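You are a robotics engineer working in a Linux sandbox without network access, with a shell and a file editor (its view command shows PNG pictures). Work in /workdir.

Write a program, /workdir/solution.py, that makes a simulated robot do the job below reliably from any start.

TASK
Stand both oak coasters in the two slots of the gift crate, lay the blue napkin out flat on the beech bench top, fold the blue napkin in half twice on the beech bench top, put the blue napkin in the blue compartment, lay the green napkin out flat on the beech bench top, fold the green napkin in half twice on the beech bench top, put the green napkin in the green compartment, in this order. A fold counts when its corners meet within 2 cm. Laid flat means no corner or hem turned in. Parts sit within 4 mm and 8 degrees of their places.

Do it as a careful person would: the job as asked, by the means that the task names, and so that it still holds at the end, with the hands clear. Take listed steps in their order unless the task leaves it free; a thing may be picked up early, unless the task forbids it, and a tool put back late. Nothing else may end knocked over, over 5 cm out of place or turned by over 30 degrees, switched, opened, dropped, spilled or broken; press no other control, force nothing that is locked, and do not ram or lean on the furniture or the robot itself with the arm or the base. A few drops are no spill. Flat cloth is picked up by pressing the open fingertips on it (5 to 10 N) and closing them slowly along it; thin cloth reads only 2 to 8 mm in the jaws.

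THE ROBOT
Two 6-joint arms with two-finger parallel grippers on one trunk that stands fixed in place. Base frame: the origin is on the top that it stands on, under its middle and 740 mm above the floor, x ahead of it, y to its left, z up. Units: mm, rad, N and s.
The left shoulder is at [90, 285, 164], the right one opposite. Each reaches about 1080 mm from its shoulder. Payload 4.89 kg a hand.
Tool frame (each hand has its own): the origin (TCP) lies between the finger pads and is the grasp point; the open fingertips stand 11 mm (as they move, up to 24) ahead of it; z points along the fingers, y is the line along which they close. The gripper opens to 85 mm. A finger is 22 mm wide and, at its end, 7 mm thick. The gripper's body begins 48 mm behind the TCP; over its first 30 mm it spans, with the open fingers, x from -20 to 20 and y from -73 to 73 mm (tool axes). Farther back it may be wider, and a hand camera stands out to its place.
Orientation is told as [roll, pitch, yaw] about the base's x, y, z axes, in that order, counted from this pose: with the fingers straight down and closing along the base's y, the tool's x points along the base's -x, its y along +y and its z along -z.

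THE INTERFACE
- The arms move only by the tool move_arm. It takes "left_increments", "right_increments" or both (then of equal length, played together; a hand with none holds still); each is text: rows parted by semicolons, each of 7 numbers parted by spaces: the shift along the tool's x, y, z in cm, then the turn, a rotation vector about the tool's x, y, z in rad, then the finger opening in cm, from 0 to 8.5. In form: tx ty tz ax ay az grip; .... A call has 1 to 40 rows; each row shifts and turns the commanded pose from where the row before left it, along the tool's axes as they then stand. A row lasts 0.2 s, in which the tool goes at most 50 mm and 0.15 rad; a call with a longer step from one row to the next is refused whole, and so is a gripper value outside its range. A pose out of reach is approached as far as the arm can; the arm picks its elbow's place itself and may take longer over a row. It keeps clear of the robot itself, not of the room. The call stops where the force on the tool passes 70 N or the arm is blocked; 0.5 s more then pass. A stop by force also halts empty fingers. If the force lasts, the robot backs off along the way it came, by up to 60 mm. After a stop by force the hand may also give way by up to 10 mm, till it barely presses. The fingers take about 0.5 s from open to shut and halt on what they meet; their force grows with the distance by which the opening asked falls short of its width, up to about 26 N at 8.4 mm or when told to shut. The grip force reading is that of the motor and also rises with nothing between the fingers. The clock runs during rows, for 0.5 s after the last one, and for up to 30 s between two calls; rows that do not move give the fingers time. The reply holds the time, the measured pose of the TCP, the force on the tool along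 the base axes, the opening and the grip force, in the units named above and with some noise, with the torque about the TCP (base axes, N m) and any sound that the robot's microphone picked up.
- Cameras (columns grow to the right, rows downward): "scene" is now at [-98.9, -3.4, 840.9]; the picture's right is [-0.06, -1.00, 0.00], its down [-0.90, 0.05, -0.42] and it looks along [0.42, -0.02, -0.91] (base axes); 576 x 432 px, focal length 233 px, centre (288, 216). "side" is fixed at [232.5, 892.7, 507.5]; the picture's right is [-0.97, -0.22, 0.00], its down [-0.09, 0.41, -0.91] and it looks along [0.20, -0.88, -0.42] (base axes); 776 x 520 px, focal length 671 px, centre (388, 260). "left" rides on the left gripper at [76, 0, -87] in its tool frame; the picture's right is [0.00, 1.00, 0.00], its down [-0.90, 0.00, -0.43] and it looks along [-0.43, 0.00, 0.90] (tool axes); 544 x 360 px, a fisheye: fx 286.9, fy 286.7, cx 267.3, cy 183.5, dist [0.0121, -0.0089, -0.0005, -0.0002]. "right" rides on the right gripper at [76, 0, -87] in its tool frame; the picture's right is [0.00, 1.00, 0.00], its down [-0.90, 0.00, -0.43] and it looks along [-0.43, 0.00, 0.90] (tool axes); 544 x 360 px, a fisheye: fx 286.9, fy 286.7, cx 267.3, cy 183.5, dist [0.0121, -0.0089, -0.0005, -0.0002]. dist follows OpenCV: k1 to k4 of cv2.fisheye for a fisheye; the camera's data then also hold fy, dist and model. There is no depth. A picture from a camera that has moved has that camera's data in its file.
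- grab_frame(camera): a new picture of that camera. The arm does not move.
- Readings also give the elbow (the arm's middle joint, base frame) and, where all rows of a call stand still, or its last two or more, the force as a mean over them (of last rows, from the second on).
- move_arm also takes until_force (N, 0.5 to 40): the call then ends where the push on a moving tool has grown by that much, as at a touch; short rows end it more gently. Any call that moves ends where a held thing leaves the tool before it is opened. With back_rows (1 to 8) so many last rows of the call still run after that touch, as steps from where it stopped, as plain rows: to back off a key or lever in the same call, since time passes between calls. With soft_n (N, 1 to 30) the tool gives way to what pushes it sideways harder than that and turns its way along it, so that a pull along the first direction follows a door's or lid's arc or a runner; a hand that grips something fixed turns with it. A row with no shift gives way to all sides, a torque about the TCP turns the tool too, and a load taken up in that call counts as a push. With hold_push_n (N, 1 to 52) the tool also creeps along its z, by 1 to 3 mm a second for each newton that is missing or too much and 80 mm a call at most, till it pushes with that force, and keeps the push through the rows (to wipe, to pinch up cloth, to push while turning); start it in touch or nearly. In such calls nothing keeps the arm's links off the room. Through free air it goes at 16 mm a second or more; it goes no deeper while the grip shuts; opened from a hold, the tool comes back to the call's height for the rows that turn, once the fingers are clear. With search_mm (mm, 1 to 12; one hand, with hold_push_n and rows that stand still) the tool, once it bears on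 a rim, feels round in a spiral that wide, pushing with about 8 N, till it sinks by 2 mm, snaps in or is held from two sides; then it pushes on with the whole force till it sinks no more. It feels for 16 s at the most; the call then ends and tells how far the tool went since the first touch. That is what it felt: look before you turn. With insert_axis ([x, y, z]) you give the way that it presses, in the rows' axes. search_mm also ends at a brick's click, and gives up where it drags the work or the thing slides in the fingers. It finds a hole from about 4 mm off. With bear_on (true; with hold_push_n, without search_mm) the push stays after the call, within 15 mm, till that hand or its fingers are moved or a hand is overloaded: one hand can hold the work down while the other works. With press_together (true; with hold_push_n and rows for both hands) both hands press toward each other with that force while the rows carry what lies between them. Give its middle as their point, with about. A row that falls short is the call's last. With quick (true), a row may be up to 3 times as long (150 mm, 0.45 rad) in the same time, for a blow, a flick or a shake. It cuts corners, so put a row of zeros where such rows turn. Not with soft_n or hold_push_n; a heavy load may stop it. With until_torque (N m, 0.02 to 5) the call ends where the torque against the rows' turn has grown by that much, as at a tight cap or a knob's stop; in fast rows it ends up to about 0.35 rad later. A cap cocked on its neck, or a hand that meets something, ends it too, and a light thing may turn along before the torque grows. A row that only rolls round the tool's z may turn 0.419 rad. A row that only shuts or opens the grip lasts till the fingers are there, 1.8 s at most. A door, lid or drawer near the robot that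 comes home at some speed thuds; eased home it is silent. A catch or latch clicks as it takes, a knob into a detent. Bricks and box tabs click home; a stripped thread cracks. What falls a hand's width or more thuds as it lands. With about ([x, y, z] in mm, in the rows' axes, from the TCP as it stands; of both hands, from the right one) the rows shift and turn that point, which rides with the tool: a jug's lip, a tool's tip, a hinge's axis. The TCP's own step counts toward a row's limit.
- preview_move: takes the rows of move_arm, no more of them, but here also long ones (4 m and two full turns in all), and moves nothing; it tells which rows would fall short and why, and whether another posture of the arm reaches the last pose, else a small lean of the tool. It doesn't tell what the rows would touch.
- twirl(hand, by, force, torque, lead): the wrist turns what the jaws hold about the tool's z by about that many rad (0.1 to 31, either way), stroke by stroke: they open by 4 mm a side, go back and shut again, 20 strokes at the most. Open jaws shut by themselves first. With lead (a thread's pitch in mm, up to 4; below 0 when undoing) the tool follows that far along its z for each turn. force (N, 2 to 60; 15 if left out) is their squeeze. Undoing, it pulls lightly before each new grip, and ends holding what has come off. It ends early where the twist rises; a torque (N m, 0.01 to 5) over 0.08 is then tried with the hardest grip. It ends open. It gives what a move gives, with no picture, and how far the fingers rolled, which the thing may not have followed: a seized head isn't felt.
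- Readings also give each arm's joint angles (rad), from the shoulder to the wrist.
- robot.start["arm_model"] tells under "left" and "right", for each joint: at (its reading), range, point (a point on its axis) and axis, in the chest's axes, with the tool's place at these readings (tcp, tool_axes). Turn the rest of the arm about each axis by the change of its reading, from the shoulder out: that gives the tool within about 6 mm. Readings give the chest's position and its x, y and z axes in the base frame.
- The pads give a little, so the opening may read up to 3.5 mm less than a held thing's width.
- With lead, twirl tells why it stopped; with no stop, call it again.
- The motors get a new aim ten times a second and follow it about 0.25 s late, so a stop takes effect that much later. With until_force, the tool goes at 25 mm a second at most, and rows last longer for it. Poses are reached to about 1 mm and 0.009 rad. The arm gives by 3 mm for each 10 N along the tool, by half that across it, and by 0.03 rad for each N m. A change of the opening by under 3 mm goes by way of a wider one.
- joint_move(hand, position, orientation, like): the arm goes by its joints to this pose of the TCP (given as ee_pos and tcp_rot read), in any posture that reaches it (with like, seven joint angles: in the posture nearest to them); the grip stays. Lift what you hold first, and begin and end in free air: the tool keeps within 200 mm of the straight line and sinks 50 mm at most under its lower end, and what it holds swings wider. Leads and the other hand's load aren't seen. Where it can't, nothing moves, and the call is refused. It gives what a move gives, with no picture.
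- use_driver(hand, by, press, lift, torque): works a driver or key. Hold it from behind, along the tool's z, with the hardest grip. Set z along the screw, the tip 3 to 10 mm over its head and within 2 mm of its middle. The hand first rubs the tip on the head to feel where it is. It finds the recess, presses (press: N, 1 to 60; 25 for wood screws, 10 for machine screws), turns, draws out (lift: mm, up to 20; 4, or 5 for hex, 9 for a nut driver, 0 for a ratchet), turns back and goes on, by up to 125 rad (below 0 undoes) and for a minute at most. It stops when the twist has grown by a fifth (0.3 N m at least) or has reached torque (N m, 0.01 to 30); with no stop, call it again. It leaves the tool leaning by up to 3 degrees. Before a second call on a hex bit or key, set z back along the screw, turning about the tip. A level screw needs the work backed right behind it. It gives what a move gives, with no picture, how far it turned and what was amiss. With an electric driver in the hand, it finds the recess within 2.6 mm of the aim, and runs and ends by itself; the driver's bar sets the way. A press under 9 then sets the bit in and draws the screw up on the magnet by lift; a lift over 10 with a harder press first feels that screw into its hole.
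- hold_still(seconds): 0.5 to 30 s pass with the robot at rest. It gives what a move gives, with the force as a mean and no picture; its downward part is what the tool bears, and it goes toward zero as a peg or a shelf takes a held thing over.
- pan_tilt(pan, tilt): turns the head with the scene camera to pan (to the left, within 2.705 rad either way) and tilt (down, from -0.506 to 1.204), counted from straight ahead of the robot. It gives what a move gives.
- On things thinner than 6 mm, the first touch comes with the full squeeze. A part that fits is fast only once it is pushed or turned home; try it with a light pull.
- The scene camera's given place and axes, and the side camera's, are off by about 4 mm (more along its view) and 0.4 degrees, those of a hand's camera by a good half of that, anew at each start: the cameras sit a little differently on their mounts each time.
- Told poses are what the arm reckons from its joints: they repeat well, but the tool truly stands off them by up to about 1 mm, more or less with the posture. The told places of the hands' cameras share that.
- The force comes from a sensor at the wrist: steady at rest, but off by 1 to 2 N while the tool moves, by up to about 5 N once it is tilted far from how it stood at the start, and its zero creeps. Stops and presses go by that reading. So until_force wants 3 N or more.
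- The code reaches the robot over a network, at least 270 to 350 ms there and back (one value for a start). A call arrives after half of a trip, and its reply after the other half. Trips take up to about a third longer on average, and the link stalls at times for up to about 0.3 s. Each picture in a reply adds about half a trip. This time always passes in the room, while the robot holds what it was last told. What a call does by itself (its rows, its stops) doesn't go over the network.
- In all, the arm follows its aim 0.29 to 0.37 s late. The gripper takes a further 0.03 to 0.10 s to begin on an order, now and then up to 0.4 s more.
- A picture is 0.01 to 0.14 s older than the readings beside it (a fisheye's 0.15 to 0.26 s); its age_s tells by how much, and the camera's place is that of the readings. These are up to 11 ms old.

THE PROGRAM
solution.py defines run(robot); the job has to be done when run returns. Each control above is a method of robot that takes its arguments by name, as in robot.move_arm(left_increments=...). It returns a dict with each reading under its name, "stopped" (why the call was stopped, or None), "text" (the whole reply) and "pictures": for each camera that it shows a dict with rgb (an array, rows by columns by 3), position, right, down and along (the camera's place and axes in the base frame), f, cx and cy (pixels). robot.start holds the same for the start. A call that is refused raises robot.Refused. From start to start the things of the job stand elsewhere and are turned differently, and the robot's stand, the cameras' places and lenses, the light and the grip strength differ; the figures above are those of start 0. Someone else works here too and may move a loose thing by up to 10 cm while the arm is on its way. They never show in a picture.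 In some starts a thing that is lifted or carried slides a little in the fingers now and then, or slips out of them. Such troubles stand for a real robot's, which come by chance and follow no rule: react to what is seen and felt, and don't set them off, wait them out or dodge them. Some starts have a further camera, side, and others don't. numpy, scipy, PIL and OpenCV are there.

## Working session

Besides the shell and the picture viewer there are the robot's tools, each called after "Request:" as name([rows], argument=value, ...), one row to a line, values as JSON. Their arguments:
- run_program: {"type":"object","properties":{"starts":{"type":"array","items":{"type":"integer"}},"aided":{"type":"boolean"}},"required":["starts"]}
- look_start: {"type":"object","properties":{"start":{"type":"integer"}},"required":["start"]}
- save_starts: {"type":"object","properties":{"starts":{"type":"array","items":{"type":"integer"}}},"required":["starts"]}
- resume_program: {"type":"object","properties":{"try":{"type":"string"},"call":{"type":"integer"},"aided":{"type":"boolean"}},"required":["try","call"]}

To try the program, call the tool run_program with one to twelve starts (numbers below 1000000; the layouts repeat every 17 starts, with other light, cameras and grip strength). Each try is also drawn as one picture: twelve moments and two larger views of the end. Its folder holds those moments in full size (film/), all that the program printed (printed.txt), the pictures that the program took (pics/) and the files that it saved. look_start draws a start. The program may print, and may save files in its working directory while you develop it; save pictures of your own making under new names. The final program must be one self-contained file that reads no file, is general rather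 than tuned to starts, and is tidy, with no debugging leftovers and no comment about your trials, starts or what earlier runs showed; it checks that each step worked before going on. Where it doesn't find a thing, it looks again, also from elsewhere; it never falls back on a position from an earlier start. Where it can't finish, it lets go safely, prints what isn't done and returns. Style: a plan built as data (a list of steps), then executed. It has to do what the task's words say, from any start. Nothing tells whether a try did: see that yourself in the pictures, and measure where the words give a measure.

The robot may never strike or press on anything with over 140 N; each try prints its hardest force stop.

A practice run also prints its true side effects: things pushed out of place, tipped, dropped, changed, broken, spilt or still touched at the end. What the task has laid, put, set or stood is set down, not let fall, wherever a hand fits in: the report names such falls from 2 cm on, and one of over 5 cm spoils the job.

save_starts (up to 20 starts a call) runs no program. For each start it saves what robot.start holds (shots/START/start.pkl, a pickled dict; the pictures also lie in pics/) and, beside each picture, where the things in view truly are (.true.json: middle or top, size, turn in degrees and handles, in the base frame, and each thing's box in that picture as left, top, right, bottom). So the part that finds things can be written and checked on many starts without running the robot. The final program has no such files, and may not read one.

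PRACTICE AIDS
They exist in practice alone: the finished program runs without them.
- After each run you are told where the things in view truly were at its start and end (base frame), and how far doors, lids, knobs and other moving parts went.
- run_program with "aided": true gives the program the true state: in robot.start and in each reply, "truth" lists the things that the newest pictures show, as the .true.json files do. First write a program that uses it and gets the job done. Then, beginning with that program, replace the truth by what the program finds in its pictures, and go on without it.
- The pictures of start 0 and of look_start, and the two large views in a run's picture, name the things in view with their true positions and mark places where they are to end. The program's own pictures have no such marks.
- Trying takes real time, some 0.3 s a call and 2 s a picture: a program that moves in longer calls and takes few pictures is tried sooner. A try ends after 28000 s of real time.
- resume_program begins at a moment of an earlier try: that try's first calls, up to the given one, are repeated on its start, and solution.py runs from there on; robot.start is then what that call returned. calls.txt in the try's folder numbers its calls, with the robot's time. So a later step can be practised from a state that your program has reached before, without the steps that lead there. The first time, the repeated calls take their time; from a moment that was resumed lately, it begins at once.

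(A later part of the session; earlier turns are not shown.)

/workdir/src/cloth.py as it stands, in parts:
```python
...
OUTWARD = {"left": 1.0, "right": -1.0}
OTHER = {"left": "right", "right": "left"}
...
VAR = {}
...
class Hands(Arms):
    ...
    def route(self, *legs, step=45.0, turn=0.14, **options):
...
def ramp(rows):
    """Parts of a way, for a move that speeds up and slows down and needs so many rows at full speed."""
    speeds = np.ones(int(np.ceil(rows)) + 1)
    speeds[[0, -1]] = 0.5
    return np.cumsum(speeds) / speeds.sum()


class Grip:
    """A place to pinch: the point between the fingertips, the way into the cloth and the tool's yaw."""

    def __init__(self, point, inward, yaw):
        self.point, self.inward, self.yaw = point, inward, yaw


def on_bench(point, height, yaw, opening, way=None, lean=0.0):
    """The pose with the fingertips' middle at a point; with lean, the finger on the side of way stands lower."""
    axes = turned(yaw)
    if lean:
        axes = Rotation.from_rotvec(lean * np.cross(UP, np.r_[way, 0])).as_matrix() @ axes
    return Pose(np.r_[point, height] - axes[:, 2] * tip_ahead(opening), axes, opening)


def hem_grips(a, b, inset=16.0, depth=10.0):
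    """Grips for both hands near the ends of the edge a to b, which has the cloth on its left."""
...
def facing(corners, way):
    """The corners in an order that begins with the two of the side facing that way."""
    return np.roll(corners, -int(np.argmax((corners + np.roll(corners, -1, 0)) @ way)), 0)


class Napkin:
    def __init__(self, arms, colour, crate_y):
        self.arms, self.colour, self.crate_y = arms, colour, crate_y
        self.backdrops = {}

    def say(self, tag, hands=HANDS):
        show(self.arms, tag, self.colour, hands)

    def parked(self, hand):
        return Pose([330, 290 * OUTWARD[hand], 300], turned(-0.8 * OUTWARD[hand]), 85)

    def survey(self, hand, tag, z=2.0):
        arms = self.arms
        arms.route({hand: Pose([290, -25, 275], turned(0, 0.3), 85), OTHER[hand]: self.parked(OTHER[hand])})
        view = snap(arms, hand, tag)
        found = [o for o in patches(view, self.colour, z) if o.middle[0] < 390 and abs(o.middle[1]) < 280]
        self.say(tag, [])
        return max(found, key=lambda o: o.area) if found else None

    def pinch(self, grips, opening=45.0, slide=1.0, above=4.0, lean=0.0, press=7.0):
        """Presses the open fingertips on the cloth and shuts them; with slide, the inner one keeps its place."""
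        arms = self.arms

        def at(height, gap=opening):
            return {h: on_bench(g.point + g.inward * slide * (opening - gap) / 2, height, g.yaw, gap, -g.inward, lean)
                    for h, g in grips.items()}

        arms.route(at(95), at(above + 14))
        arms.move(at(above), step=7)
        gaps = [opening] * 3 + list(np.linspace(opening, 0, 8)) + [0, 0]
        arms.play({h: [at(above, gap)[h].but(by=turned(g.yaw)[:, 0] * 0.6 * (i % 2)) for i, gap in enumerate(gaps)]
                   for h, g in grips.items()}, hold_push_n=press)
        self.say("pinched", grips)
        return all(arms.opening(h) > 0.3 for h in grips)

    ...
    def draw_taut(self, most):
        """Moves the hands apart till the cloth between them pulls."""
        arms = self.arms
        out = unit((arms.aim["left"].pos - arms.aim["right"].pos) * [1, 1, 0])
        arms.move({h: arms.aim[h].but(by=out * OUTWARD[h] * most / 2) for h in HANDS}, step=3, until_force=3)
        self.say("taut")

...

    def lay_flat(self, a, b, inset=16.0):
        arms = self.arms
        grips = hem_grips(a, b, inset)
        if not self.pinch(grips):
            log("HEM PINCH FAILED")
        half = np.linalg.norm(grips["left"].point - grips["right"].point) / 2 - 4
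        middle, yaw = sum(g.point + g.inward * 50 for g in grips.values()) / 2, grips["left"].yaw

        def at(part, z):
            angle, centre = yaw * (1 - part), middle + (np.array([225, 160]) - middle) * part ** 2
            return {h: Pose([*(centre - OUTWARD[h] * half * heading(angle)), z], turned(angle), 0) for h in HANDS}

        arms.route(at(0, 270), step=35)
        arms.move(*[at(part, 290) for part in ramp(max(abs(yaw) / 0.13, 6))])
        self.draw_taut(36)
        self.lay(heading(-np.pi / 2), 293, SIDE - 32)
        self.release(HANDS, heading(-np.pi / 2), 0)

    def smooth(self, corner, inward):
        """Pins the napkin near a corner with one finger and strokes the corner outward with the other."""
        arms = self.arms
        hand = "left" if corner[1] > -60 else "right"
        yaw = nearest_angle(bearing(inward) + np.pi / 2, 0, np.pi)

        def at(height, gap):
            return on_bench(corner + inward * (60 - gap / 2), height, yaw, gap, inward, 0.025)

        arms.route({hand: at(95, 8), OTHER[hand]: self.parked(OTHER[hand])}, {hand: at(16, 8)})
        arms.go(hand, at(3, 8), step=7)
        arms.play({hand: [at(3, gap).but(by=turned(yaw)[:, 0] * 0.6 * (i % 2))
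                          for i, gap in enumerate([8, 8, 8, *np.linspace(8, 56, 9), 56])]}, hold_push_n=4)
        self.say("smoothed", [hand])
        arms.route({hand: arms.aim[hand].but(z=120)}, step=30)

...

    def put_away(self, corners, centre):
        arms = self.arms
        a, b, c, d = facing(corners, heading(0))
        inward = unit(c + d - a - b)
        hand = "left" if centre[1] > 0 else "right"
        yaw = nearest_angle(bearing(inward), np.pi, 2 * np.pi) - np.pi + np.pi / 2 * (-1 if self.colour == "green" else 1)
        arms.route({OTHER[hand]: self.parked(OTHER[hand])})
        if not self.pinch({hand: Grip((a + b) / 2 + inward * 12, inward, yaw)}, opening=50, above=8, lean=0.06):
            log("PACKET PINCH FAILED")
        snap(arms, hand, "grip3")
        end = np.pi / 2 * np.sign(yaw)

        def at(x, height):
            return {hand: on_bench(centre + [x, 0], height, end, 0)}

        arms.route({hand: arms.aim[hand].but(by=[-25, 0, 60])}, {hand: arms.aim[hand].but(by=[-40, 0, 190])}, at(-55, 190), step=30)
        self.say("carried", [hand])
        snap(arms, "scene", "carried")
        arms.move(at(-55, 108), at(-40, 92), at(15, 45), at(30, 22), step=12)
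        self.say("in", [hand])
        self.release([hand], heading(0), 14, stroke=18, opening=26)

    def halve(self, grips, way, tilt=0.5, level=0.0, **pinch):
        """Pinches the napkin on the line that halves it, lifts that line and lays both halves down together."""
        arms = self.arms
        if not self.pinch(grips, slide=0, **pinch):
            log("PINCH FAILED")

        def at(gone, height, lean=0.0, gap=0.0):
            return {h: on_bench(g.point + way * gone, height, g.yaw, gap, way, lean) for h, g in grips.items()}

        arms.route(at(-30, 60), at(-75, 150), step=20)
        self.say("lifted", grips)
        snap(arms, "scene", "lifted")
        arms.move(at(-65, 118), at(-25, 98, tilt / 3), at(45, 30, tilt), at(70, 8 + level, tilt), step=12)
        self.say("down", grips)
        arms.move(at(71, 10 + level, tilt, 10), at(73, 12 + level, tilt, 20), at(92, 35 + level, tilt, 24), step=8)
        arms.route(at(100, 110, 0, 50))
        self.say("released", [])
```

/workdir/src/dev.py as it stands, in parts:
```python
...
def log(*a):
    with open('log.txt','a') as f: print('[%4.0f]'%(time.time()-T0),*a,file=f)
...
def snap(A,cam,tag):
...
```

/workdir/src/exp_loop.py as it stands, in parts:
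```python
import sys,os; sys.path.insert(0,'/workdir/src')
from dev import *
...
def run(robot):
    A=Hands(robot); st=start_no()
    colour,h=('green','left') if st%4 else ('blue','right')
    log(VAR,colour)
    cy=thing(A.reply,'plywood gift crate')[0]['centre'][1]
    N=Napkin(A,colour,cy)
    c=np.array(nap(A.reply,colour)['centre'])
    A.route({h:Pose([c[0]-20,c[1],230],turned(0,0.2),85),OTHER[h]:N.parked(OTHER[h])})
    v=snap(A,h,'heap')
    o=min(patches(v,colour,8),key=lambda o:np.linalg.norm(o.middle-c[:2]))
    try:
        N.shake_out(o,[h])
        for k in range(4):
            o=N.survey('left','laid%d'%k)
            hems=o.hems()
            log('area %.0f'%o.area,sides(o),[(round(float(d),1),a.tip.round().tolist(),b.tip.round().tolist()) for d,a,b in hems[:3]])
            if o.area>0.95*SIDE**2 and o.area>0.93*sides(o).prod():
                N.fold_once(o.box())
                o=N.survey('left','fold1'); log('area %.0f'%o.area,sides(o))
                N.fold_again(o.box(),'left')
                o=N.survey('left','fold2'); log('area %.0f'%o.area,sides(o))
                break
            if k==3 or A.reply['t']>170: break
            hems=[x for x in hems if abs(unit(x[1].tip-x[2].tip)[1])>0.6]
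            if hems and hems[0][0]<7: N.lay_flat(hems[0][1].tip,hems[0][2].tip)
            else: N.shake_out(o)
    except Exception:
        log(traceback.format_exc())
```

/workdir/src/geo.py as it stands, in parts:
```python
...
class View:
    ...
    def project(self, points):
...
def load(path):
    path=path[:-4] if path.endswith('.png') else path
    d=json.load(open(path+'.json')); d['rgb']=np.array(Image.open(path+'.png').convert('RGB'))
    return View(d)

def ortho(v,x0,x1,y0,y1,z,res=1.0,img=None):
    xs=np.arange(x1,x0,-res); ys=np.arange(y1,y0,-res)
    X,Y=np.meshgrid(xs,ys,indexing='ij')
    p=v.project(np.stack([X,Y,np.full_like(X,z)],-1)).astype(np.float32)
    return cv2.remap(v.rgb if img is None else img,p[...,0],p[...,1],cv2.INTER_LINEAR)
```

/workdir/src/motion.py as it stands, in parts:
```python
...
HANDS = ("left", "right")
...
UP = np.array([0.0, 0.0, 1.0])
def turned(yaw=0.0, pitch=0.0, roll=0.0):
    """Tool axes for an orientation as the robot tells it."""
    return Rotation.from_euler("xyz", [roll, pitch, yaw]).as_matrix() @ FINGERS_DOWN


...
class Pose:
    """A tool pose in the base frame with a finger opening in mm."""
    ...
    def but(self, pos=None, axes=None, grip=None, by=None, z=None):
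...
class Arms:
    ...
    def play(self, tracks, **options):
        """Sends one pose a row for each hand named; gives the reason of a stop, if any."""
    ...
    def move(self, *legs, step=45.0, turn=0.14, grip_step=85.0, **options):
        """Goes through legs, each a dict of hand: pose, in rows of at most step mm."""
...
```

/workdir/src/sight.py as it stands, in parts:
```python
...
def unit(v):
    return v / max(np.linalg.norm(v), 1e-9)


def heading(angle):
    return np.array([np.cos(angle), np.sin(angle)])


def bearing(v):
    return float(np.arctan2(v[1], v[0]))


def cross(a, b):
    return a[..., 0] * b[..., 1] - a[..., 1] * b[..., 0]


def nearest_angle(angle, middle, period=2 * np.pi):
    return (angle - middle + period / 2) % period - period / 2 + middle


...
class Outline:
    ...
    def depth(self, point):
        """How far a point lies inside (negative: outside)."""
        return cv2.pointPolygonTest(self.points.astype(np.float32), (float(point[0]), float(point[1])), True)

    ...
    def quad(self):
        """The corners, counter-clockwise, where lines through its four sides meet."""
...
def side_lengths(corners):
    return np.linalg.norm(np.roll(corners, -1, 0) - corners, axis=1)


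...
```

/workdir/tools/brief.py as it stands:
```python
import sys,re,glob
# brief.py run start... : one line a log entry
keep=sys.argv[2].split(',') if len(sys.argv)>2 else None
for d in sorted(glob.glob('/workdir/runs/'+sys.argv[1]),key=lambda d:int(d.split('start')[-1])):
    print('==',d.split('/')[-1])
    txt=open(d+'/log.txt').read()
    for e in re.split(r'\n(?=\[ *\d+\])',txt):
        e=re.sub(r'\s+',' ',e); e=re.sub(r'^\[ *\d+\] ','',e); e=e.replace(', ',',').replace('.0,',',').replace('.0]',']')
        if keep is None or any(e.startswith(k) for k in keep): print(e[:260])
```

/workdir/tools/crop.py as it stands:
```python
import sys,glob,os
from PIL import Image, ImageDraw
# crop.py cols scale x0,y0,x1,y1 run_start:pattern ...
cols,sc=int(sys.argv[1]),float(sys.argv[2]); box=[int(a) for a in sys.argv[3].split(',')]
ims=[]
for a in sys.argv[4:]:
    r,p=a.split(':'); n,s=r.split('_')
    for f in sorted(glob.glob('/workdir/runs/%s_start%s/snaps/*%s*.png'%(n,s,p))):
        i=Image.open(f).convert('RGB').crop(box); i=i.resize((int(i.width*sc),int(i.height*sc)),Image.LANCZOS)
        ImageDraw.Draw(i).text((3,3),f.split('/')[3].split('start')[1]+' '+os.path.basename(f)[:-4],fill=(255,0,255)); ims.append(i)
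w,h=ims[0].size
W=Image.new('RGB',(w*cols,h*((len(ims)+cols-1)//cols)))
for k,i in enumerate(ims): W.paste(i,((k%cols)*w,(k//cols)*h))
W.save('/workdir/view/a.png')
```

View /workdir/view/a.png

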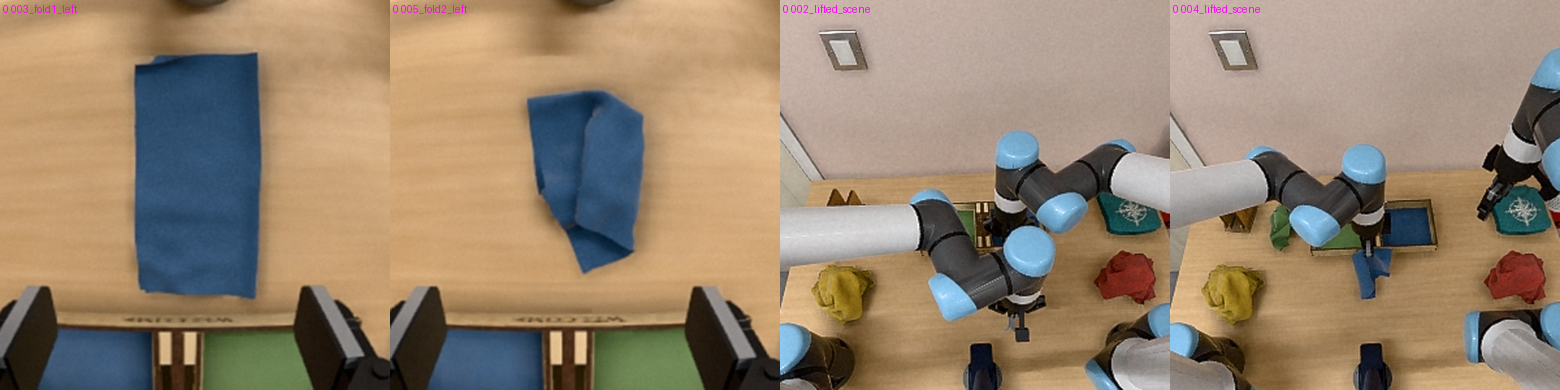

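```bash
cd /workdir
python3 - <<'EOF'
s=open('/workdir/src/cloth.py').read()
s=s.replace('''    def __init__(self, point, inward, yaw):
        self.point, self.inward, self.yaw = point, inward, yaw
''','''    def __init__(self, point, inward, yaw, splay=(0.0, 0.0)):
        self.point, self.inward, self.yaw, self.splay = point, inward, yaw, np.array(splay)
''')
s=s.replace('''way=None, lean=0.0):
    """The pose with the fingertips' middle at a point; with lean, the finger on the side of way stands lower."""
    axes = turned(yaw)
''','''way=None, lean=0.0, splay=(0.0, 0.0)):
    """The pose with the fingertips' middle at a point; with lean, the finger on the side of way stands lower."""
    axes = Rotation.from_rotvec(np.cross(UP, np.r_[splay, 0])).as_matrix() @ turned(yaw)
''')
s=s.replace("height, g.yaw, gap, -g.inward, lean)\n                    for h, g in grips.items()}","height, g.yaw, gap, -g.inward, lean, g.splay)\n                    for h, g in grips.items()}")
i=s.index("    def halve(")
s=s[:i]+'''    def halve(self, grips, way, end, tilt=0.5, level=0.0, **pinch):
        """Pinches the napkin on the line that halves it, lifts that line and lays both halves down together."""
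        arms = self.arms
        if not self.pinch(grips, slide=0, **pinch):
            log("PINCH FAILED")
        middle = sum(g.point for g in grips.values()) / len(grips)
        start = (middle - end) @ way

        def at(gone, height, lean=0.0, gap=0.0):
            return {h: on_bench(g.point + way * (gone - start), height, g.yaw, gap, way, lean, g.splay) for h, g in grips.items()}

        arms.route(at(start, 135), at(-150, 140), step=20)
        self.say("lifted", grips)
        arms.move(at(-140, 118), at(-100, 98, tilt / 3), at(-30, 30, tilt), at(0, 8 + level, tilt), step=12)
        self.say("down", grips)
        arms.move(at(1, 10 + level, tilt, 12), at(3, 12 + level, tilt, 24), at(3 + 40 * tilt, 40 + level, tilt, 28), step=8)
        arms.route(at(30, 110, 0, 50))
        self.say("released", [])

    def put_away(self, corners, centre):
        arms = self.arms
        a, b, c, d = facing(corners, heading(0))
        inward = unit(c + d - a - b)
        hand = "left" if centre[1] > 0 else "right"
        end = np.pi / 2 * (-1 if self.colour == "green" else 1)
        yaw = nearest_angle(bearing(inward) + np.pi / 2, end, np.pi)
        arms.route({OTHER[hand]: self.parked(OTHER[hand])})
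        if not self.pinch({hand: Grip((a + b) / 2 + inward * VAR.get("pin", 8), inward, yaw)}, opening=50, above=9, lean=VAR.get("lean", 0.08), press=9):
            log("PACKET PINCH FAILED")
        snap(arms, hand, "grip3")

        def at(x, height, gap=0.0):
            return {hand: on_bench(centre + [x, 0], height, end, gap)}

        arms.route({hand: arms.aim[hand].but(by=[-25, 0, 70])}, {hand: arms.aim[hand].but(by=[-80, 0, 165])}, step=20)
        self.say("lifted", [hand])
        arms.route(at(-60, 190), step=30)
        self.say("carried", [hand])
        snap(arms, "scene", "carried")
        arms.move(at(-60, 128), at(-30, 108), at(35, 45), at(55, 20), step=12)
        self.say("in", [hand])
        arms.move(at(55, 22, 14), at(55, 24, 26), at(55, 60, 26), step=8)
        arms.route(at(55, 160, 50))
        self.say("released", [])
'''
i=s.index("    def put_away("); j=s.index("    def halve(")
s=s[:i]+s[j:]
open('/workdir/src/cloth.py','w').write(s)
EOF
cat > solution.py <<'EOF'
import sys,os; sys.path.insert(0,'/workdir/src')
from dev import *
from cloth import *
import traceback
def measure(o):
    q=o.quad(); gaps=np.array([-o.depth(c) for c in q])
    log('area %.0f'%o.area,'quad',q.round().tolist(),'sides',side_lengths(q),'gaps',gaps)
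    return q,gaps
def run(robot):
    A=Hands(robot)
    for h in HANDS: A.aim[h].grip=85
    N=Napkin(A,'blue',-25)
    q,_=measure(N.survey('left','laid'))
    a,b,c,d=facing(q,heading(np.pi/2))
    near,far=(b+c)/2,(a+d)/2
    u=unit(far-near); way=np.array([u[1],-u[0]])
    N.halve({'left':Grip(near+u*22,way,bearing(u)),'right':Grip(far-u*22,way,bearing(u))},way,np.array([225,-55]),opening=40)
    q,_=measure(N.survey('left','fold1',5))
    a,b,c,d=facing(q,heading(0))
    l,r=(b+c)/2,(a+d)/2
    u=unit(l-r); way=np.array([u[1],-u[0]])
    N.halve({'left':Grip(l-u*24,way,bearing(-u),u*0.15),'right':Grip(r+u*22,way,bearing(u),-u*0.15)},way,np.array([300,0]),opening=45,above=8,level=4,press=9,tilt=0.4)
    q,_=measure(N.survey('left','fold2',8))
    N.put_away(q,np.array([475,-133.]))
    A.route({'right':Pose([500,-133,230],turned(0,0.3),85)})
    snap(A,'right','end')
EOF
```

```text
(no output)
```

Request:
resume_program(try="007_start0", call=47, aided=true)

```text
start 0: the program ran to its end; ended at 194 s after 33 calls; force stops 0; side effects: none; picture: runs/014_start0/film.png
truly, at the start (base frame, mm): oak coaster middle [540.0, 388.0, 53.0], turned -8.0 degrees; oak coaster middle [548.0, 444.0, 53.0], turned -8.0 degrees; blue napkin middle [455.0, -278.0, 21.0], its own corners [[453.0, -302.0, 1.0], [529.0, -297.0, 2.0], [520.0, -264.0, 9.0], [360.0, -245.0, 1.0]], 23% lying open; beech bench top top [325.0, -25.0, 0.0], turned -90.0 degrees; blue compartment top [475.0, -133.0, 6.0], turned 0.0 degrees; green napkin middle [506.0, 271.0, 20.0], its own corners [[511.0, 256.0, 1.0], [576.0, 297.0, 19.0], [560.0, 266.0, 42.0], [428.0, 247.0, 6.0]], 19% lying open; green compartment top [475.0, 83.0, 6.0], turned 0.0 degrees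; light switch rocker middle [735.0, 300.0, 403.0], turned to 7.0 degrees (shut -7.0, open 7.0); coaster holder middle [544.0, 416.0, 12.0], turned -8.0 degrees; plywood gift crate middle [475.0, -25.0, 18.0], turned 0.0 degrees; door lever middle [772.0, 712.0, 281.0], turned to -0.0 degrees (shut 0.0, open 40.0); folded teal t-shirt middle [522.0, -516.0, 30.0], turned -89.0 degrees; yellow t-shirt middle [270.0, 400.0, 33.0], its own corners (two of the hem, then the upper outer ends) [[306.0, 487.0, 2.0], [178.0, 386.0, 2.0], [253.0, 363.0, 1.0], [357.0, 439.0, 1.0]], the middle of its top edge [317.0, 330.0, 10.0], 21% lying open; folded teal t-shirt middle [525.0, -514.0, 10.0], turned -91.0 degrees
truly, at the end (base frame, mm): oak coaster middle [540.0, 388.0, 53.0], turned -8.0 degrees; oak coaster middle [548.0, 444.0, 53.0], turned -8.0 degrees; blue napkin middle [502.0, -129.0, 13.0], its own corners [[457.0, -62.0, 7.0], [467.0, -69.0, 28.0], [452.0, -65.0, 8.0], [447.0, -65.0, 7.0]], 24% lying open; beech bench top top [325.0, -25.0, 0.0], turned -90.0 degrees; blue compartment top [475.0, -133.0, 6.0], turned 0.0 degrees; green napkin middle [506.0, 271.0, 20.0], its own corners [[511.0, 256.0, 1.0], [576.0, 297.0, 19.0], [560.0, 266.0, 42.0], [428.0, 247.0, 6.0]], 19% lying open; green compartment top [475.0, 83.0, 6.0], turned 0.0 degrees; plywood gift crate middle [475.0, -25.0, 18.0], turned 0.0 degrees; yellow t-shirt middle [270.0, 400.0, 33.0], its own corners (two of the hem, then the upper outer ends) [[306.0, 487.0, 2.0], [178.0, 386.0, 2.0], [253.0, 363.0, 1.0], [357.0, 439.0, 1.0]], the middle of its top edge [317.0, 330.0, 10.0], 21% lying open; coaster holder middle [544.0, 416.0, 12.0], turned -8.0 degrees; light switch rocker middle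 [735.0, 300.0, 403.0], turned to 7.0 degrees (shut -7.0, open 7.0); folded teal t-shirt middle [522.0, -516.0, 30.0], turned -89.0 degrees; red t-shirt middle [270.0, -451.0, 34.0], its own corners (two of the hem, then the upper outer ends) [[357.0, -486.0, 2.0], [258.0, -359.0, 2.0], [233.0, -434.0, 1.0], [309.0, -537.0, 1.0]], the middle of its top edge [200.0, -497.0, 10.0], 21% lying open; folded teal t-shirt middle [525.0, -514.0, 10.0], turned -91.0 degrees
truly, parts that move: light switch rocker turns from -7 (shut) to 7 (open) degrees: 7 at the start, 7 to 7 on the way, 7 at the end; door lever turns from 0 (shut) to 40 (open) degrees: -0 at the start, -0 to -0 on the way, -0 at the end
```

```bash
cd /workdir; python3 tools/brief.py '014_*' | cut -c1-230; python3 tools/crop.py 5 1.1 130,0,430,300 014_0:fold1 014_0:fold2 014_0:grip3 014_0:carried 014_0:end
```

```text
== 014_start0
laid t 105.0 [[357,120,1],[122,120,13],[123,-134,13],[361,-125,1]] 0.96 14.0
area 61050 quad [[105,120],[108,-132],[358,-131],[354,114]] sides [252.6 249.2 245. 248.6] gaps [11.1 9.9 7.1 3.3]
pinched t 115.8 L [128.2,-8.1,25.3] o2.0 f[-3.4,3.4,15.8] R [334,-7.5,24.5] o2.0 f[0.6,0.7,7.2] [[359,107,1],[120,104,13],[120,-120,14],[360,-113,1]] 0.86 15.0
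lifted t 119.9 L [129.7,95.5,162.3] o2.0 f[-0.3,-0.6,-1.5] R [334.9,94.1,161] o2.0 f[0.1,-0.6,-0.2] [[360,90,25],[124,113,23],[119,76,24],[354,92,26]] 0.09 150.0
down t 125.1 L [127.5,-64.9,27.7] o2.0 f[0.6,-1.2,-1] R [332.6,-67.7,26.8] o2.0 f[1.1,-0.6,-2] [[362,57,1],[122,61,19],[109,62,1],[362,54,1]] 0.49 19.0
released t 130.7 [[362,57,1],[122,61,19],[109,62,1],[362,54,1]] 0.5 19.0
fold1 t 133.1 [[362,57,1],[122,61,19],[109,62,1],[362,54,1]] 0.5 19.0
area 30993 quad [[104,-63],[356,-66],[355,57],[108,63]] sides [252.5 122.4 246.7 126.9] gaps [2.2 1. 2.7 4.9]
pinched t 143.6 L [231.1,39.7,27.5] o2.8 f[-0.5,-0.6,1.6] R [230.5,-44.7,26.9] o9.6 f[1,-0.1,1.2] [[344,58,1],[142,59,18],[125,60,1],[344,56,1]] 0.44 19.0
lifted t 147.5 L [150.6,39.9,160.2] o2.8 f[0.1,-0.7,0.1] R [149.3,-45.2,160.4] o9.6 f[0.7,0.8,-0.6] [[155,71,42],[115,63,52],[153,70,41],[156,64,30]] 0.1 152.0
down t 152.2 L [309.9,37.8,31.2] o3.2 f[-1.2,0.1,0.8] R [308,-47.1,30.3] o9.6 f[0.4,0.2,-1] [[220,82,3],[215,67,21],[199,72,1],[196,68,1]] 0.24 24.0
released t 157.0 [[220,82,4],[214,67,21],[199,72,1],[196,69,1]] 0.25 24.0
fold2 t 160.6 [[220,82,4],[214,67,21],[199,72,1],[196,69,1]] 0.25 24.0
area 14825 quad [[181,-52],[306,-61],[309,58],[195,78]] sides [125.4 118.6 115.8 131. ] gaps [ 7.4 3.1 -1.7 10.4]
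pinched t 172.6 R [276.5,2.7,25.2] o8.4 f[2,-1.4,8.9] [[209,81,4],[209,68,21],[194,73,1],[191,69,1]] 0.22 30.0
lifted t 176.6 R [195.1,3.6,186.6] o2.8 f[0.4,-1.2,-0.5] [[227,65,60],[180,70,97],[208,71,82],[216,67,68]] 0.09 194.0
carried t 179.6 R [414.3,-132,211.6] o2.8 f[0.2,0,-0.5] [[435,-64,86],[389,-71,121],[413,-63,106],[428,-66,93]] 0.09 219.0
in t 185.4 R [528.7,-132.8,41.6] o2.8 f[-0.5,0.5,1.5] [[457,-62,7],[467,-70,28],[452,-65,8],[447,-65,7]] 0.22 49.0
released t 189.7 [[457,-62,7],[467,-69,28],[452,-65,8],[447,-65,7]] 0.24 47.0 
```

View /workdir/view/a.png

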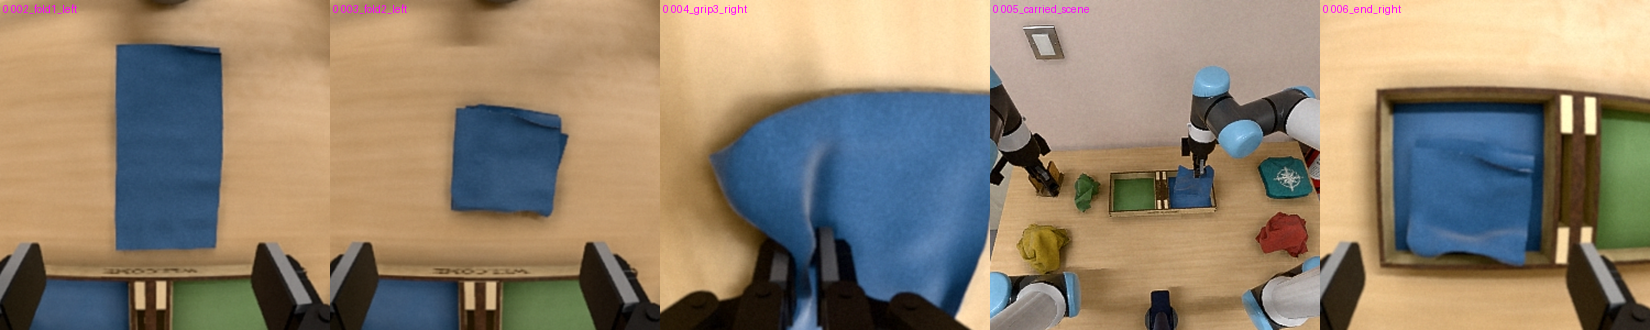

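```bash
cd /workdir
python3 - <<'EOF'
s=open('/workdir/src/cloth.py').read()
s=s.replace("gaps = [opening] * 3 + list","gaps = [opening] * 6 + list")
i=s.index("    def lay_flat("); j=s.index("    def smooth(")
s=s[:i]+'''    def unpinch(self, grips, opening=46.0, press=4.0, slide=1.0):
        """Presses the shut fingertips on the bench and opens them, which draws the pleat flat."""
        arms = self.arms

        def at(height, gap):
            return {h: on_bench(g.point - g.inward * slide * gap / 2, height, g.yaw, gap, splay=g.splay) for h, g in grips.items()}

        gaps = [0] * 4 + list(np.linspace(0, opening, 9)) + [opening]
        arms.play({h: [at(4, gap)[h].but(by=turned(g.yaw)[:, 0] * 0.6 * (i % 2)) for i, gap in enumerate(gaps)]
                   for h, g in grips.items()}, hold_push_n=press)
        self.say("opened", grips)
        arms.route(at(25, opening), at(100, opening), step=30)
        self.say("released", [])

    def lay_flat(self, a, b, inset=20.0):
        arms = self.arms
        grips = hem_grips(a, b, inset, VAR.get("depth", 32))
        if not self.pinch(grips, opening=40, slide=0):
            log("HEM PINCH FAILED")
        half = np.linalg.norm(grips["left"].point - grips["right"].point) / 2 - 4
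        middle, yaw = sum(g.point for g in grips.values()) / 2, grips["left"].yaw
        way = np.array([0, -np.sign(cross(heading(yaw), grips["left"].inward))])

        def at(part, z):
            angle, centre = yaw * (1 - part), middle + (np.array([225, -150 * way[1]]) - middle) * part ** 2
            return {h: Pose([*(centre - OUTWARD[h] * half * heading(angle)), z], turned(angle), 0) for h in HANDS}

        arms.route(at(0, 250), step=35)
        arms.move(*[at(part, 265) for part in ramp(max(abs(yaw) / 0.13, 7))])
        self.draw_taut(30)
        taut = {h: arms.aim[h].pos[:2] for h in HANDS}

        def down(gone, height):
            return {h: on_bench(taut[h] + way * gone, height, 0, 0) for h in HANDS}

        arms.move(down(0, 220), down(12, 200), down(65, 180), down(250, 40), down(268, 30), down(258, 4), step=16)
        self.say("down")
        self.unpinch({h: Grip(taut[h] + way * 258, -way, 0) for h in HANDS})

'''+s[j:]
open('/workdir/src/cloth.py','w').write(s)
EOF
cat > solution.py <<'EOF'
import sys,os; sys.path.insert(0,'/workdir/src')
from dev import *
from cloth import *
import traceback
def measure(o):
    q=o.quad(); gaps=np.array([-o.depth(c) for c in q])
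    log('area %.0f'%o.area,'quad',q.round().tolist(),'sides',side_lengths(q),'gaps',gaps)
    return q,gaps
def run(robot):
    A=Hands(robot)
    for h in HANDS: A.aim[h].grip=85
    N=Napkin(A,'blue',-25)
    q,_=measure(N.survey('left','laid'))
    for way,depth in ((0,32),(np.pi/2,38),(-np.pi/2,28)):
        VAR['depth']=depth
        a,b,c,d=facing(q,heading(way))
        N.lay_flat(a,b)
        q,_=measure(N.survey('left','laid'))
EOF
```

```text
(no output)
```

Request:
resume_program(try="007_start0", call=47, aided=true)

```text
start 0: the program ran to its end; ended at 217 s after 35 calls; force stops 0; side effects: none; picture: runs/015_start0/film.png
truly, at the start (base frame, mm): oak coaster middle [540.0, 388.0, 53.0], turned -8.0 degrees; oak coaster middle [548.0, 444.0, 53.0], turned -8.0 degrees; blue napkin middle [455.0, -278.0, 21.0], its own corners [[453.0, -302.0, 1.0], [529.0, -297.0, 2.0], [520.0, -264.0, 9.0], [360.0, -245.0, 1.0]], 23% lying open; beech bench top top [325.0, -25.0, 0.0], turned -90.0 degrees; blue compartment top [475.0, -133.0, 6.0], turned 0.0 degrees; green napkin middle [506.0, 271.0, 20.0], its own corners [[511.0, 256.0, 1.0], [576.0, 297.0, 19.0], [560.0, 266.0, 42.0], [428.0, 247.0, 6.0]], 19% lying open; green compartment top [475.0, 83.0, 6.0], turned 0.0 degrees; light switch rocker middle [735.0, 300.0, 403.0], turned to 7.0 degrees (shut -7.0, open 7.0); coaster holder middle [544.0, 416.0, 12.0], turned -8.0 degrees; plywood gift crate middle [475.0, -25.0, 18.0], turned 0.0 degrees; door lever middle [772.0, 712.0, 281.0], turned to -0.0 degrees (shut 0.0, open 40.0); folded teal t-shirt middle [522.0, -516.0, 30.0], turned -89.0 degrees; yellow t-shirt middle [270.0, 400.0, 33.0], its own corners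 (two of the hem, then the upper outer ends) [[306.0, 487.0, 2.0], [178.0, 386.0, 2.0], [253.0, 363.0, 1.0], [357.0, 439.0, 1.0]], the middle of its top edge [317.0, 330.0, 10.0], 21% lying open; folded teal t-shirt middle [525.0, -514.0, 10.0], turned -91.0 degrees
truly, at the end (base frame, mm): oak coaster middle [540.0, 388.0, 53.0], turned -8.0 degrees; oak coaster middle [548.0, 444.0, 53.0], turned -8.0 degrees; blue napkin middle [225.0, -44.0, 3.0], its own corners [[92.0, 75.0, 1.0], [104.0, -152.0, 5.0], [352.0, -162.0, 8.0], [344.0, 76.0, 1.0]], 91% lying open; beech bench top top [325.0, -25.0, 0.0], turned -90.0 degrees; blue compartment top [475.0, -133.0, 6.0], turned 0.0 degrees; green napkin middle [506.0, 271.0, 20.0], its own corners [[511.0, 256.0, 1.0], [576.0, 297.0, 19.0], [560.0, 266.0, 42.0], [428.0, 247.0, 6.0]], 19% lying open; green compartment top [475.0, 83.0, 6.0], turned 0.0 degrees; red t-shirt middle [270.0, -451.0, 34.0], its own corners (two of the hem, then the upper outer ends) [[357.0, -486.0, 2.0], [258.0, -359.0, 2.0], [233.0, -434.0, 1.0], [309.0, -537.0, 1.0]], the middle of its top edge [200.0, -497.0, 10.0], 21% lying open; plywood gift crate middle [475.0, -25.0, 18.0], turned 0.0 degrees; folded teal t-shirt middle [522.0, -516.0, 30.0], turned -89.0 degrees; folded teal t-shirt middle [525.0, -514.0, 10.0], turned -91.0 degrees
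truly, parts that move: light switch rocker turns from -7 (shut) to 7 (open) degrees: 7 at the start, 7 to 7 on the way, 7 at the end; door lever turns from 0 (shut) to 40 (open) degrees: -0 at the start, -0 to -0 on the way, -0 at the end
```

```bash
cd /workdir; python3 tools/brief.py '015_*' | cut -c1-230; python3 tools/crop.py 4 1.3 130,0,430,260 015_0:laid
```

```text
== 015_start0
laid t 105.0 [[357,120,1],[122,120,13],[123,-134,13],[361,-125,1]] 0.96 14.0
area 61050 quad [[105,120],[108,-132],[358,-131],[354,114]] sides [252.6 249.2 245. 248.6] gaps [11.1 9.9 7.1 3.3]
pinched t 118.0 L [321.7,93.1,25.3] o2.0 f[0.8,0.6,6.5] R [325.5,-110.3,25.2] o2.0 f[0,-1.7,8.2] [[333,123,8],[134,117,13],[140,-139,13],[344,-128,2]] 0.85 19.0
taut t 126.3 L [114.8,-149.2,262.6] o2.0 f[1.6,-0.1,-0.2] R [335.9,-148.8,261.4] o2.0 f[-1.7,-0.1,-0.5] stopped in row 5 (left hand): the force on the tool changed by as much [[87,-133,242],[96,-157,45],[350,-159,43],[341,-140,213
down t 132.7 L [114.5,108.1,29] o2.0 f[0.9,0.7,0.6] R [333.6,109,30.3] o2.0 f[-1,-0.3,-0.2] [[85,124,7],[96,-67,13],[350,-68,13],[341,134,1]] 0.81 19.0
opened t 136.4 L [113.9,130.6,22.7] o46.4 f[-0.8,-2.3,5.4] R [333.8,132.3,22.1] o46.8 f[0.2,-1.6,4.6] [[88,167,4],[95,-68,13],[350,-66,13],[338,175,2]] 0.95 14.0
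released t 138.8 [[88,167,4],[95,-68,13],[350,-66,13],[338,174,2]] 0.95 14.0
laid t 142.2 [[88,167,4],[95,-68,13],[350,-66,13],[338,174,2]] 0.95 14.0
area 60722 quad [[88,167],[94,-80],[344,-76],[341,164]] sides [246.8 250.1 239.6 253.2] gaps [1.5 9.4 8.8 7.4]
pinched t 158.0 L [106.5,128.8,25.2] o2.0 f[-1.9,0.5,19.3] R [320.1,125.9,24.6] o2.4 f[0.6,0.3,5.4] [[94,153,1],[113,-56,13],[368,-36,13],[342,152,2]] 0.83 15.0
taut t 165.8 L [114.1,-150.2,262.1] o2.0 f[1.6,0.3,-1.3] R [336.1,-149,262.2] o2.0 f[-2.7,-0.2,0] stopped in row 5 (right hand): the force on the tool changed by as muc [[104,-140,214],[132,-162,45],[386,-165,77],[355,-139,212]] 0
down t 172.2 L [112.4,107,29.8] o2.0 f[4,0,-0.6] R [336.1,109.8,33.2] o2.0 f[-3.6,-0.9,6.4] [[103,133,1],[129,-67,13],[383,-40,14],[352,134,1]] 0.78 23.0
opened t 175.9 L [110.6,130.4,25.6] o46.4 f[0.1,-0.4,-0.4] R [337,132.6,21.8] o46.8 f[0.1,-2.2,9.7] [[106,162,1],[128,-70,13],[382,-41,14],[353,170,1]] 0.89 17.0
released t 178.4 [[106,162,1],[128,-70,13],[382,-41,14],[352,170,1]] 0.89 14.0
laid t 181.8 [[106,162,1],[128,-70,13],[382,-41,14],[352,170,1]] 0.89 14.0
area 56463 quad [[98,159],[126,-79],[381,-48],[348,162]] sides [239.4 256.3 213.2 249.4] gaps [4.8 8.8 9.5 0.9]
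pinched t 193.5 L [143.1,-49.5,25.3] o2.0 f[-1.2,1.6,7.9] R [356.6,-23.1,25.1] o10.0 f[0.8,-2.3,6.8] [[99,148,1],[133,-51,22],[380,-35,1],[350,169,1]] 0.84 23.0
taut t 201.0 L [113.4,151,261.2] o2.0 f[2.1,-1,-0.8] R [335.6,149.4,262] o10.0 f[-2.4,-0.3,-0.5] stopped in row 5 (left hand): the force on the tool changed by as much [[101,147,35],[103,151,258],[354,136,232],[348,146,41]] 0.1 25
down t 207.4 L [112.9,-107.9,33.2] o2.0 f[1.6,0.5,7.8] R [335.3,-107.1,28.8] o10.0 f[-2.5,-0.4,0.2] [[95,78,1],[102,-108,30],[354,-122,1],[345,76,1]] 0.78 31.0
opened t 211.3 L [112,-130.3,22.6] o46.4 f[-0.7,1.8,5.7] R [335.4,-130.2,22.2] o46.8 f[0.2,1.4,5.1] [[93,75,1],[104,-151,7],[354,-162,1],[344,76,1]] 0.91 18.0
released t 213.7 [[92,75,1],[104,-152,5],[352,-162,8],[344,76,1]] 0.91 18.0
laid t 216.0 [[92,75,1],[104,-152,5],[352,-162,8],[344,76,1]] 0.91 18.0
area 57453 quad [[99,-145],[352,-166],[341,71],[91,76]] sides [253.9 237.4 250.3 221.1] gaps [-0.9 6.3 2.5 4.1] 
```

View /workdir/view/a.png

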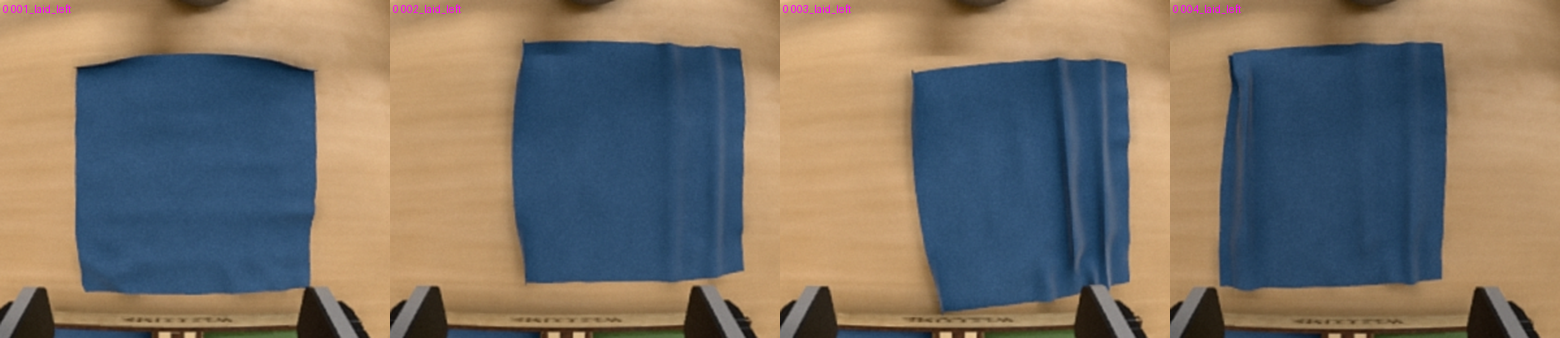

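```bash
cd /workdir
ls shots/3 shots/3/pics; python3 - <<'EOF'
import sys,json,glob; sys.path.insert(0,'/workdir/src')
from geo import *
ims=[]
for s in range(17):
    f=glob.glob('/workdir/shots/%d/pics/*scene.png'%s)[0]
    v=load(f); t=json.load(open(f[:-4]+'.true.json'))
    t=t['things'] if isinstance(t,dict) and 'things' in t else t
    ims.append(ortho(v,150,720,-700,700,20,3.3))
ims.append(ims[0]*0)
Image.fromarray(np.vstack([np.hstack(ims[i:i+3]) for i in range(0,18,3)])).save('/workdir/view/a.png')
EOF
```

```text
shots/3:
pics
start.pkl

shots/3/pics:
000_left.json
000_left.png
000_left.true.json
000_right.json
000_right.png
000_right.true.json
000_scene.json
000_scene.png
000_scene.true.json
000_side.json
000_side.png
000_side.true.json
```

View /workdir/view/a.png

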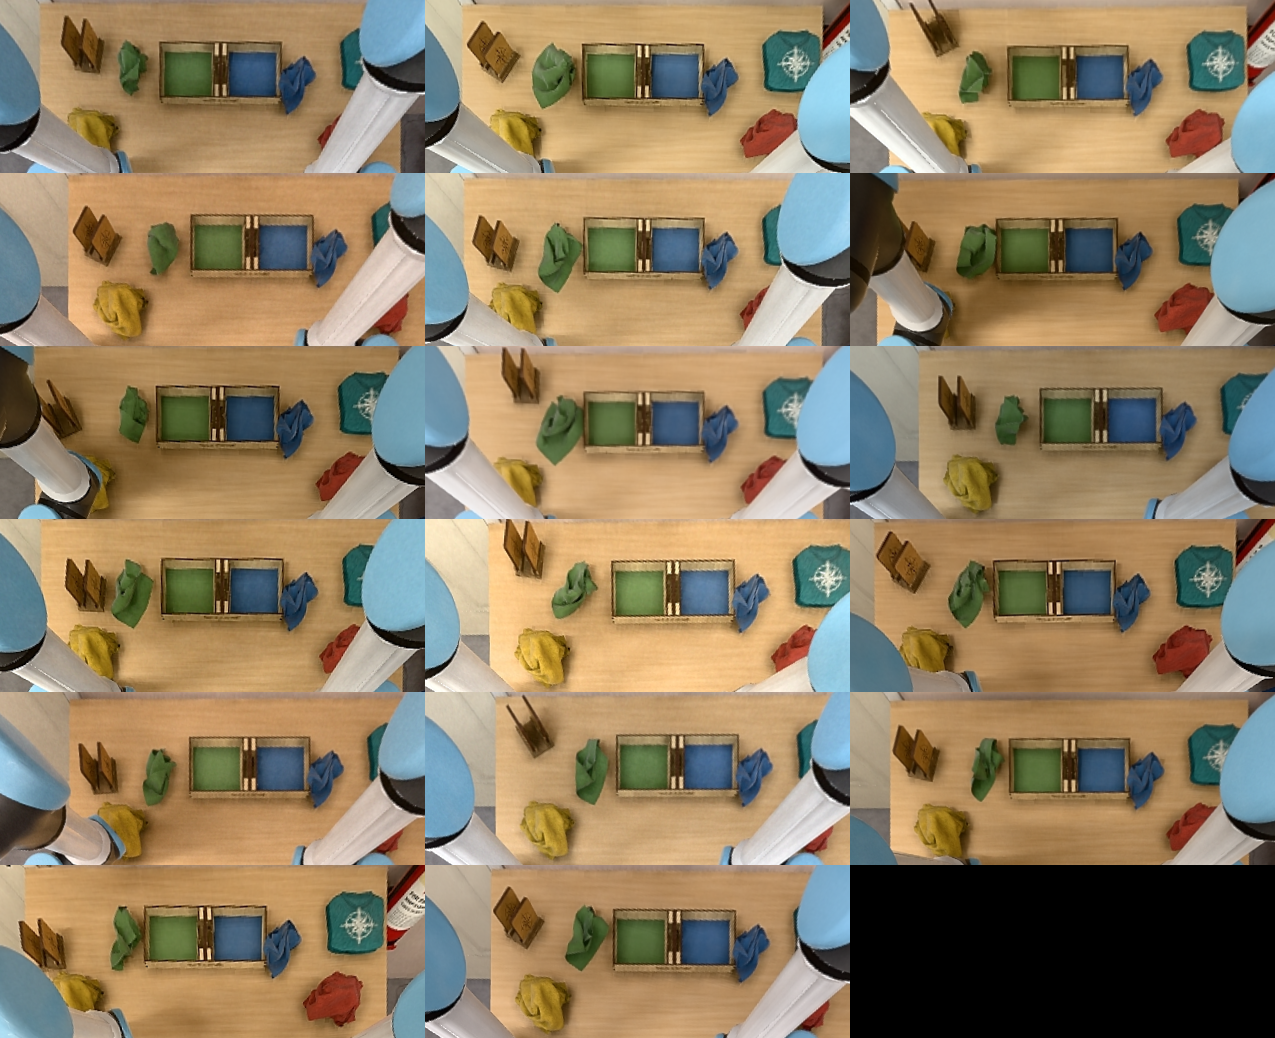

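```bash
cd /workdir; python3 - <<'EOF'
import sys,json,glob; sys.path.insert(0,'/workdir/src')
from geo import *
ims=[]
fs=sorted(glob.glob('/workdir/runs/0*/snaps/*heap_left.png'))+sorted(glob.glob('/workdir/shots/*/pics/000_left.png'))
for f in fs:
    v=load(f)
    t=json.load(open(f[:-4]+'.true.json')) if 'shots' in f else json.load(open(f[:-4]+'.json'))['truth']
    t=t['things'] if isinstance(t,dict) else t
    h=[x for x in t if x['name']=='coaster holder']
    if not h: continue
    c=np.array(h[0]['centre']); p=v.project([c[0],c[1],98])
    if not(40<p[0]<500 and 30<p[1]<330): continue
    im=ortho(v,c[0]-100,c[0]+100,c[1]-100,c[1]+100,98,1.0)[:200,:200].copy()
    cv2.putText(im,f.split('/')[3][-8:]+' %d %d %d'%tuple(v.pos-[c[0],c[1],0]),(2,10),0,0.35,(255,255,255),1)
    ims.append(im)
print(len(ims))
ims=ims[:16]
while len(ims)%8: ims.append(ims[0]*0)
Image.fromarray(np.vstack([np.hstack(ims[i:i+8]) for i in range(0,len(ims),8)])).save('/workdir/view/a.png')
v=load('/workdir/runs/014_start0/snaps/006_end_right.png')
a=ortho(v,370,580,-240,190,36,0.6)
v=load('/workdir/runs/011_start5/snaps/021_fold1_left.png')
b=ortho(v,370,580,-190,240,36,0.6)
Image.fromarray(np.hstack([a,b])).save('/workdir/view/b.png')
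EOF
```

```text
40
```

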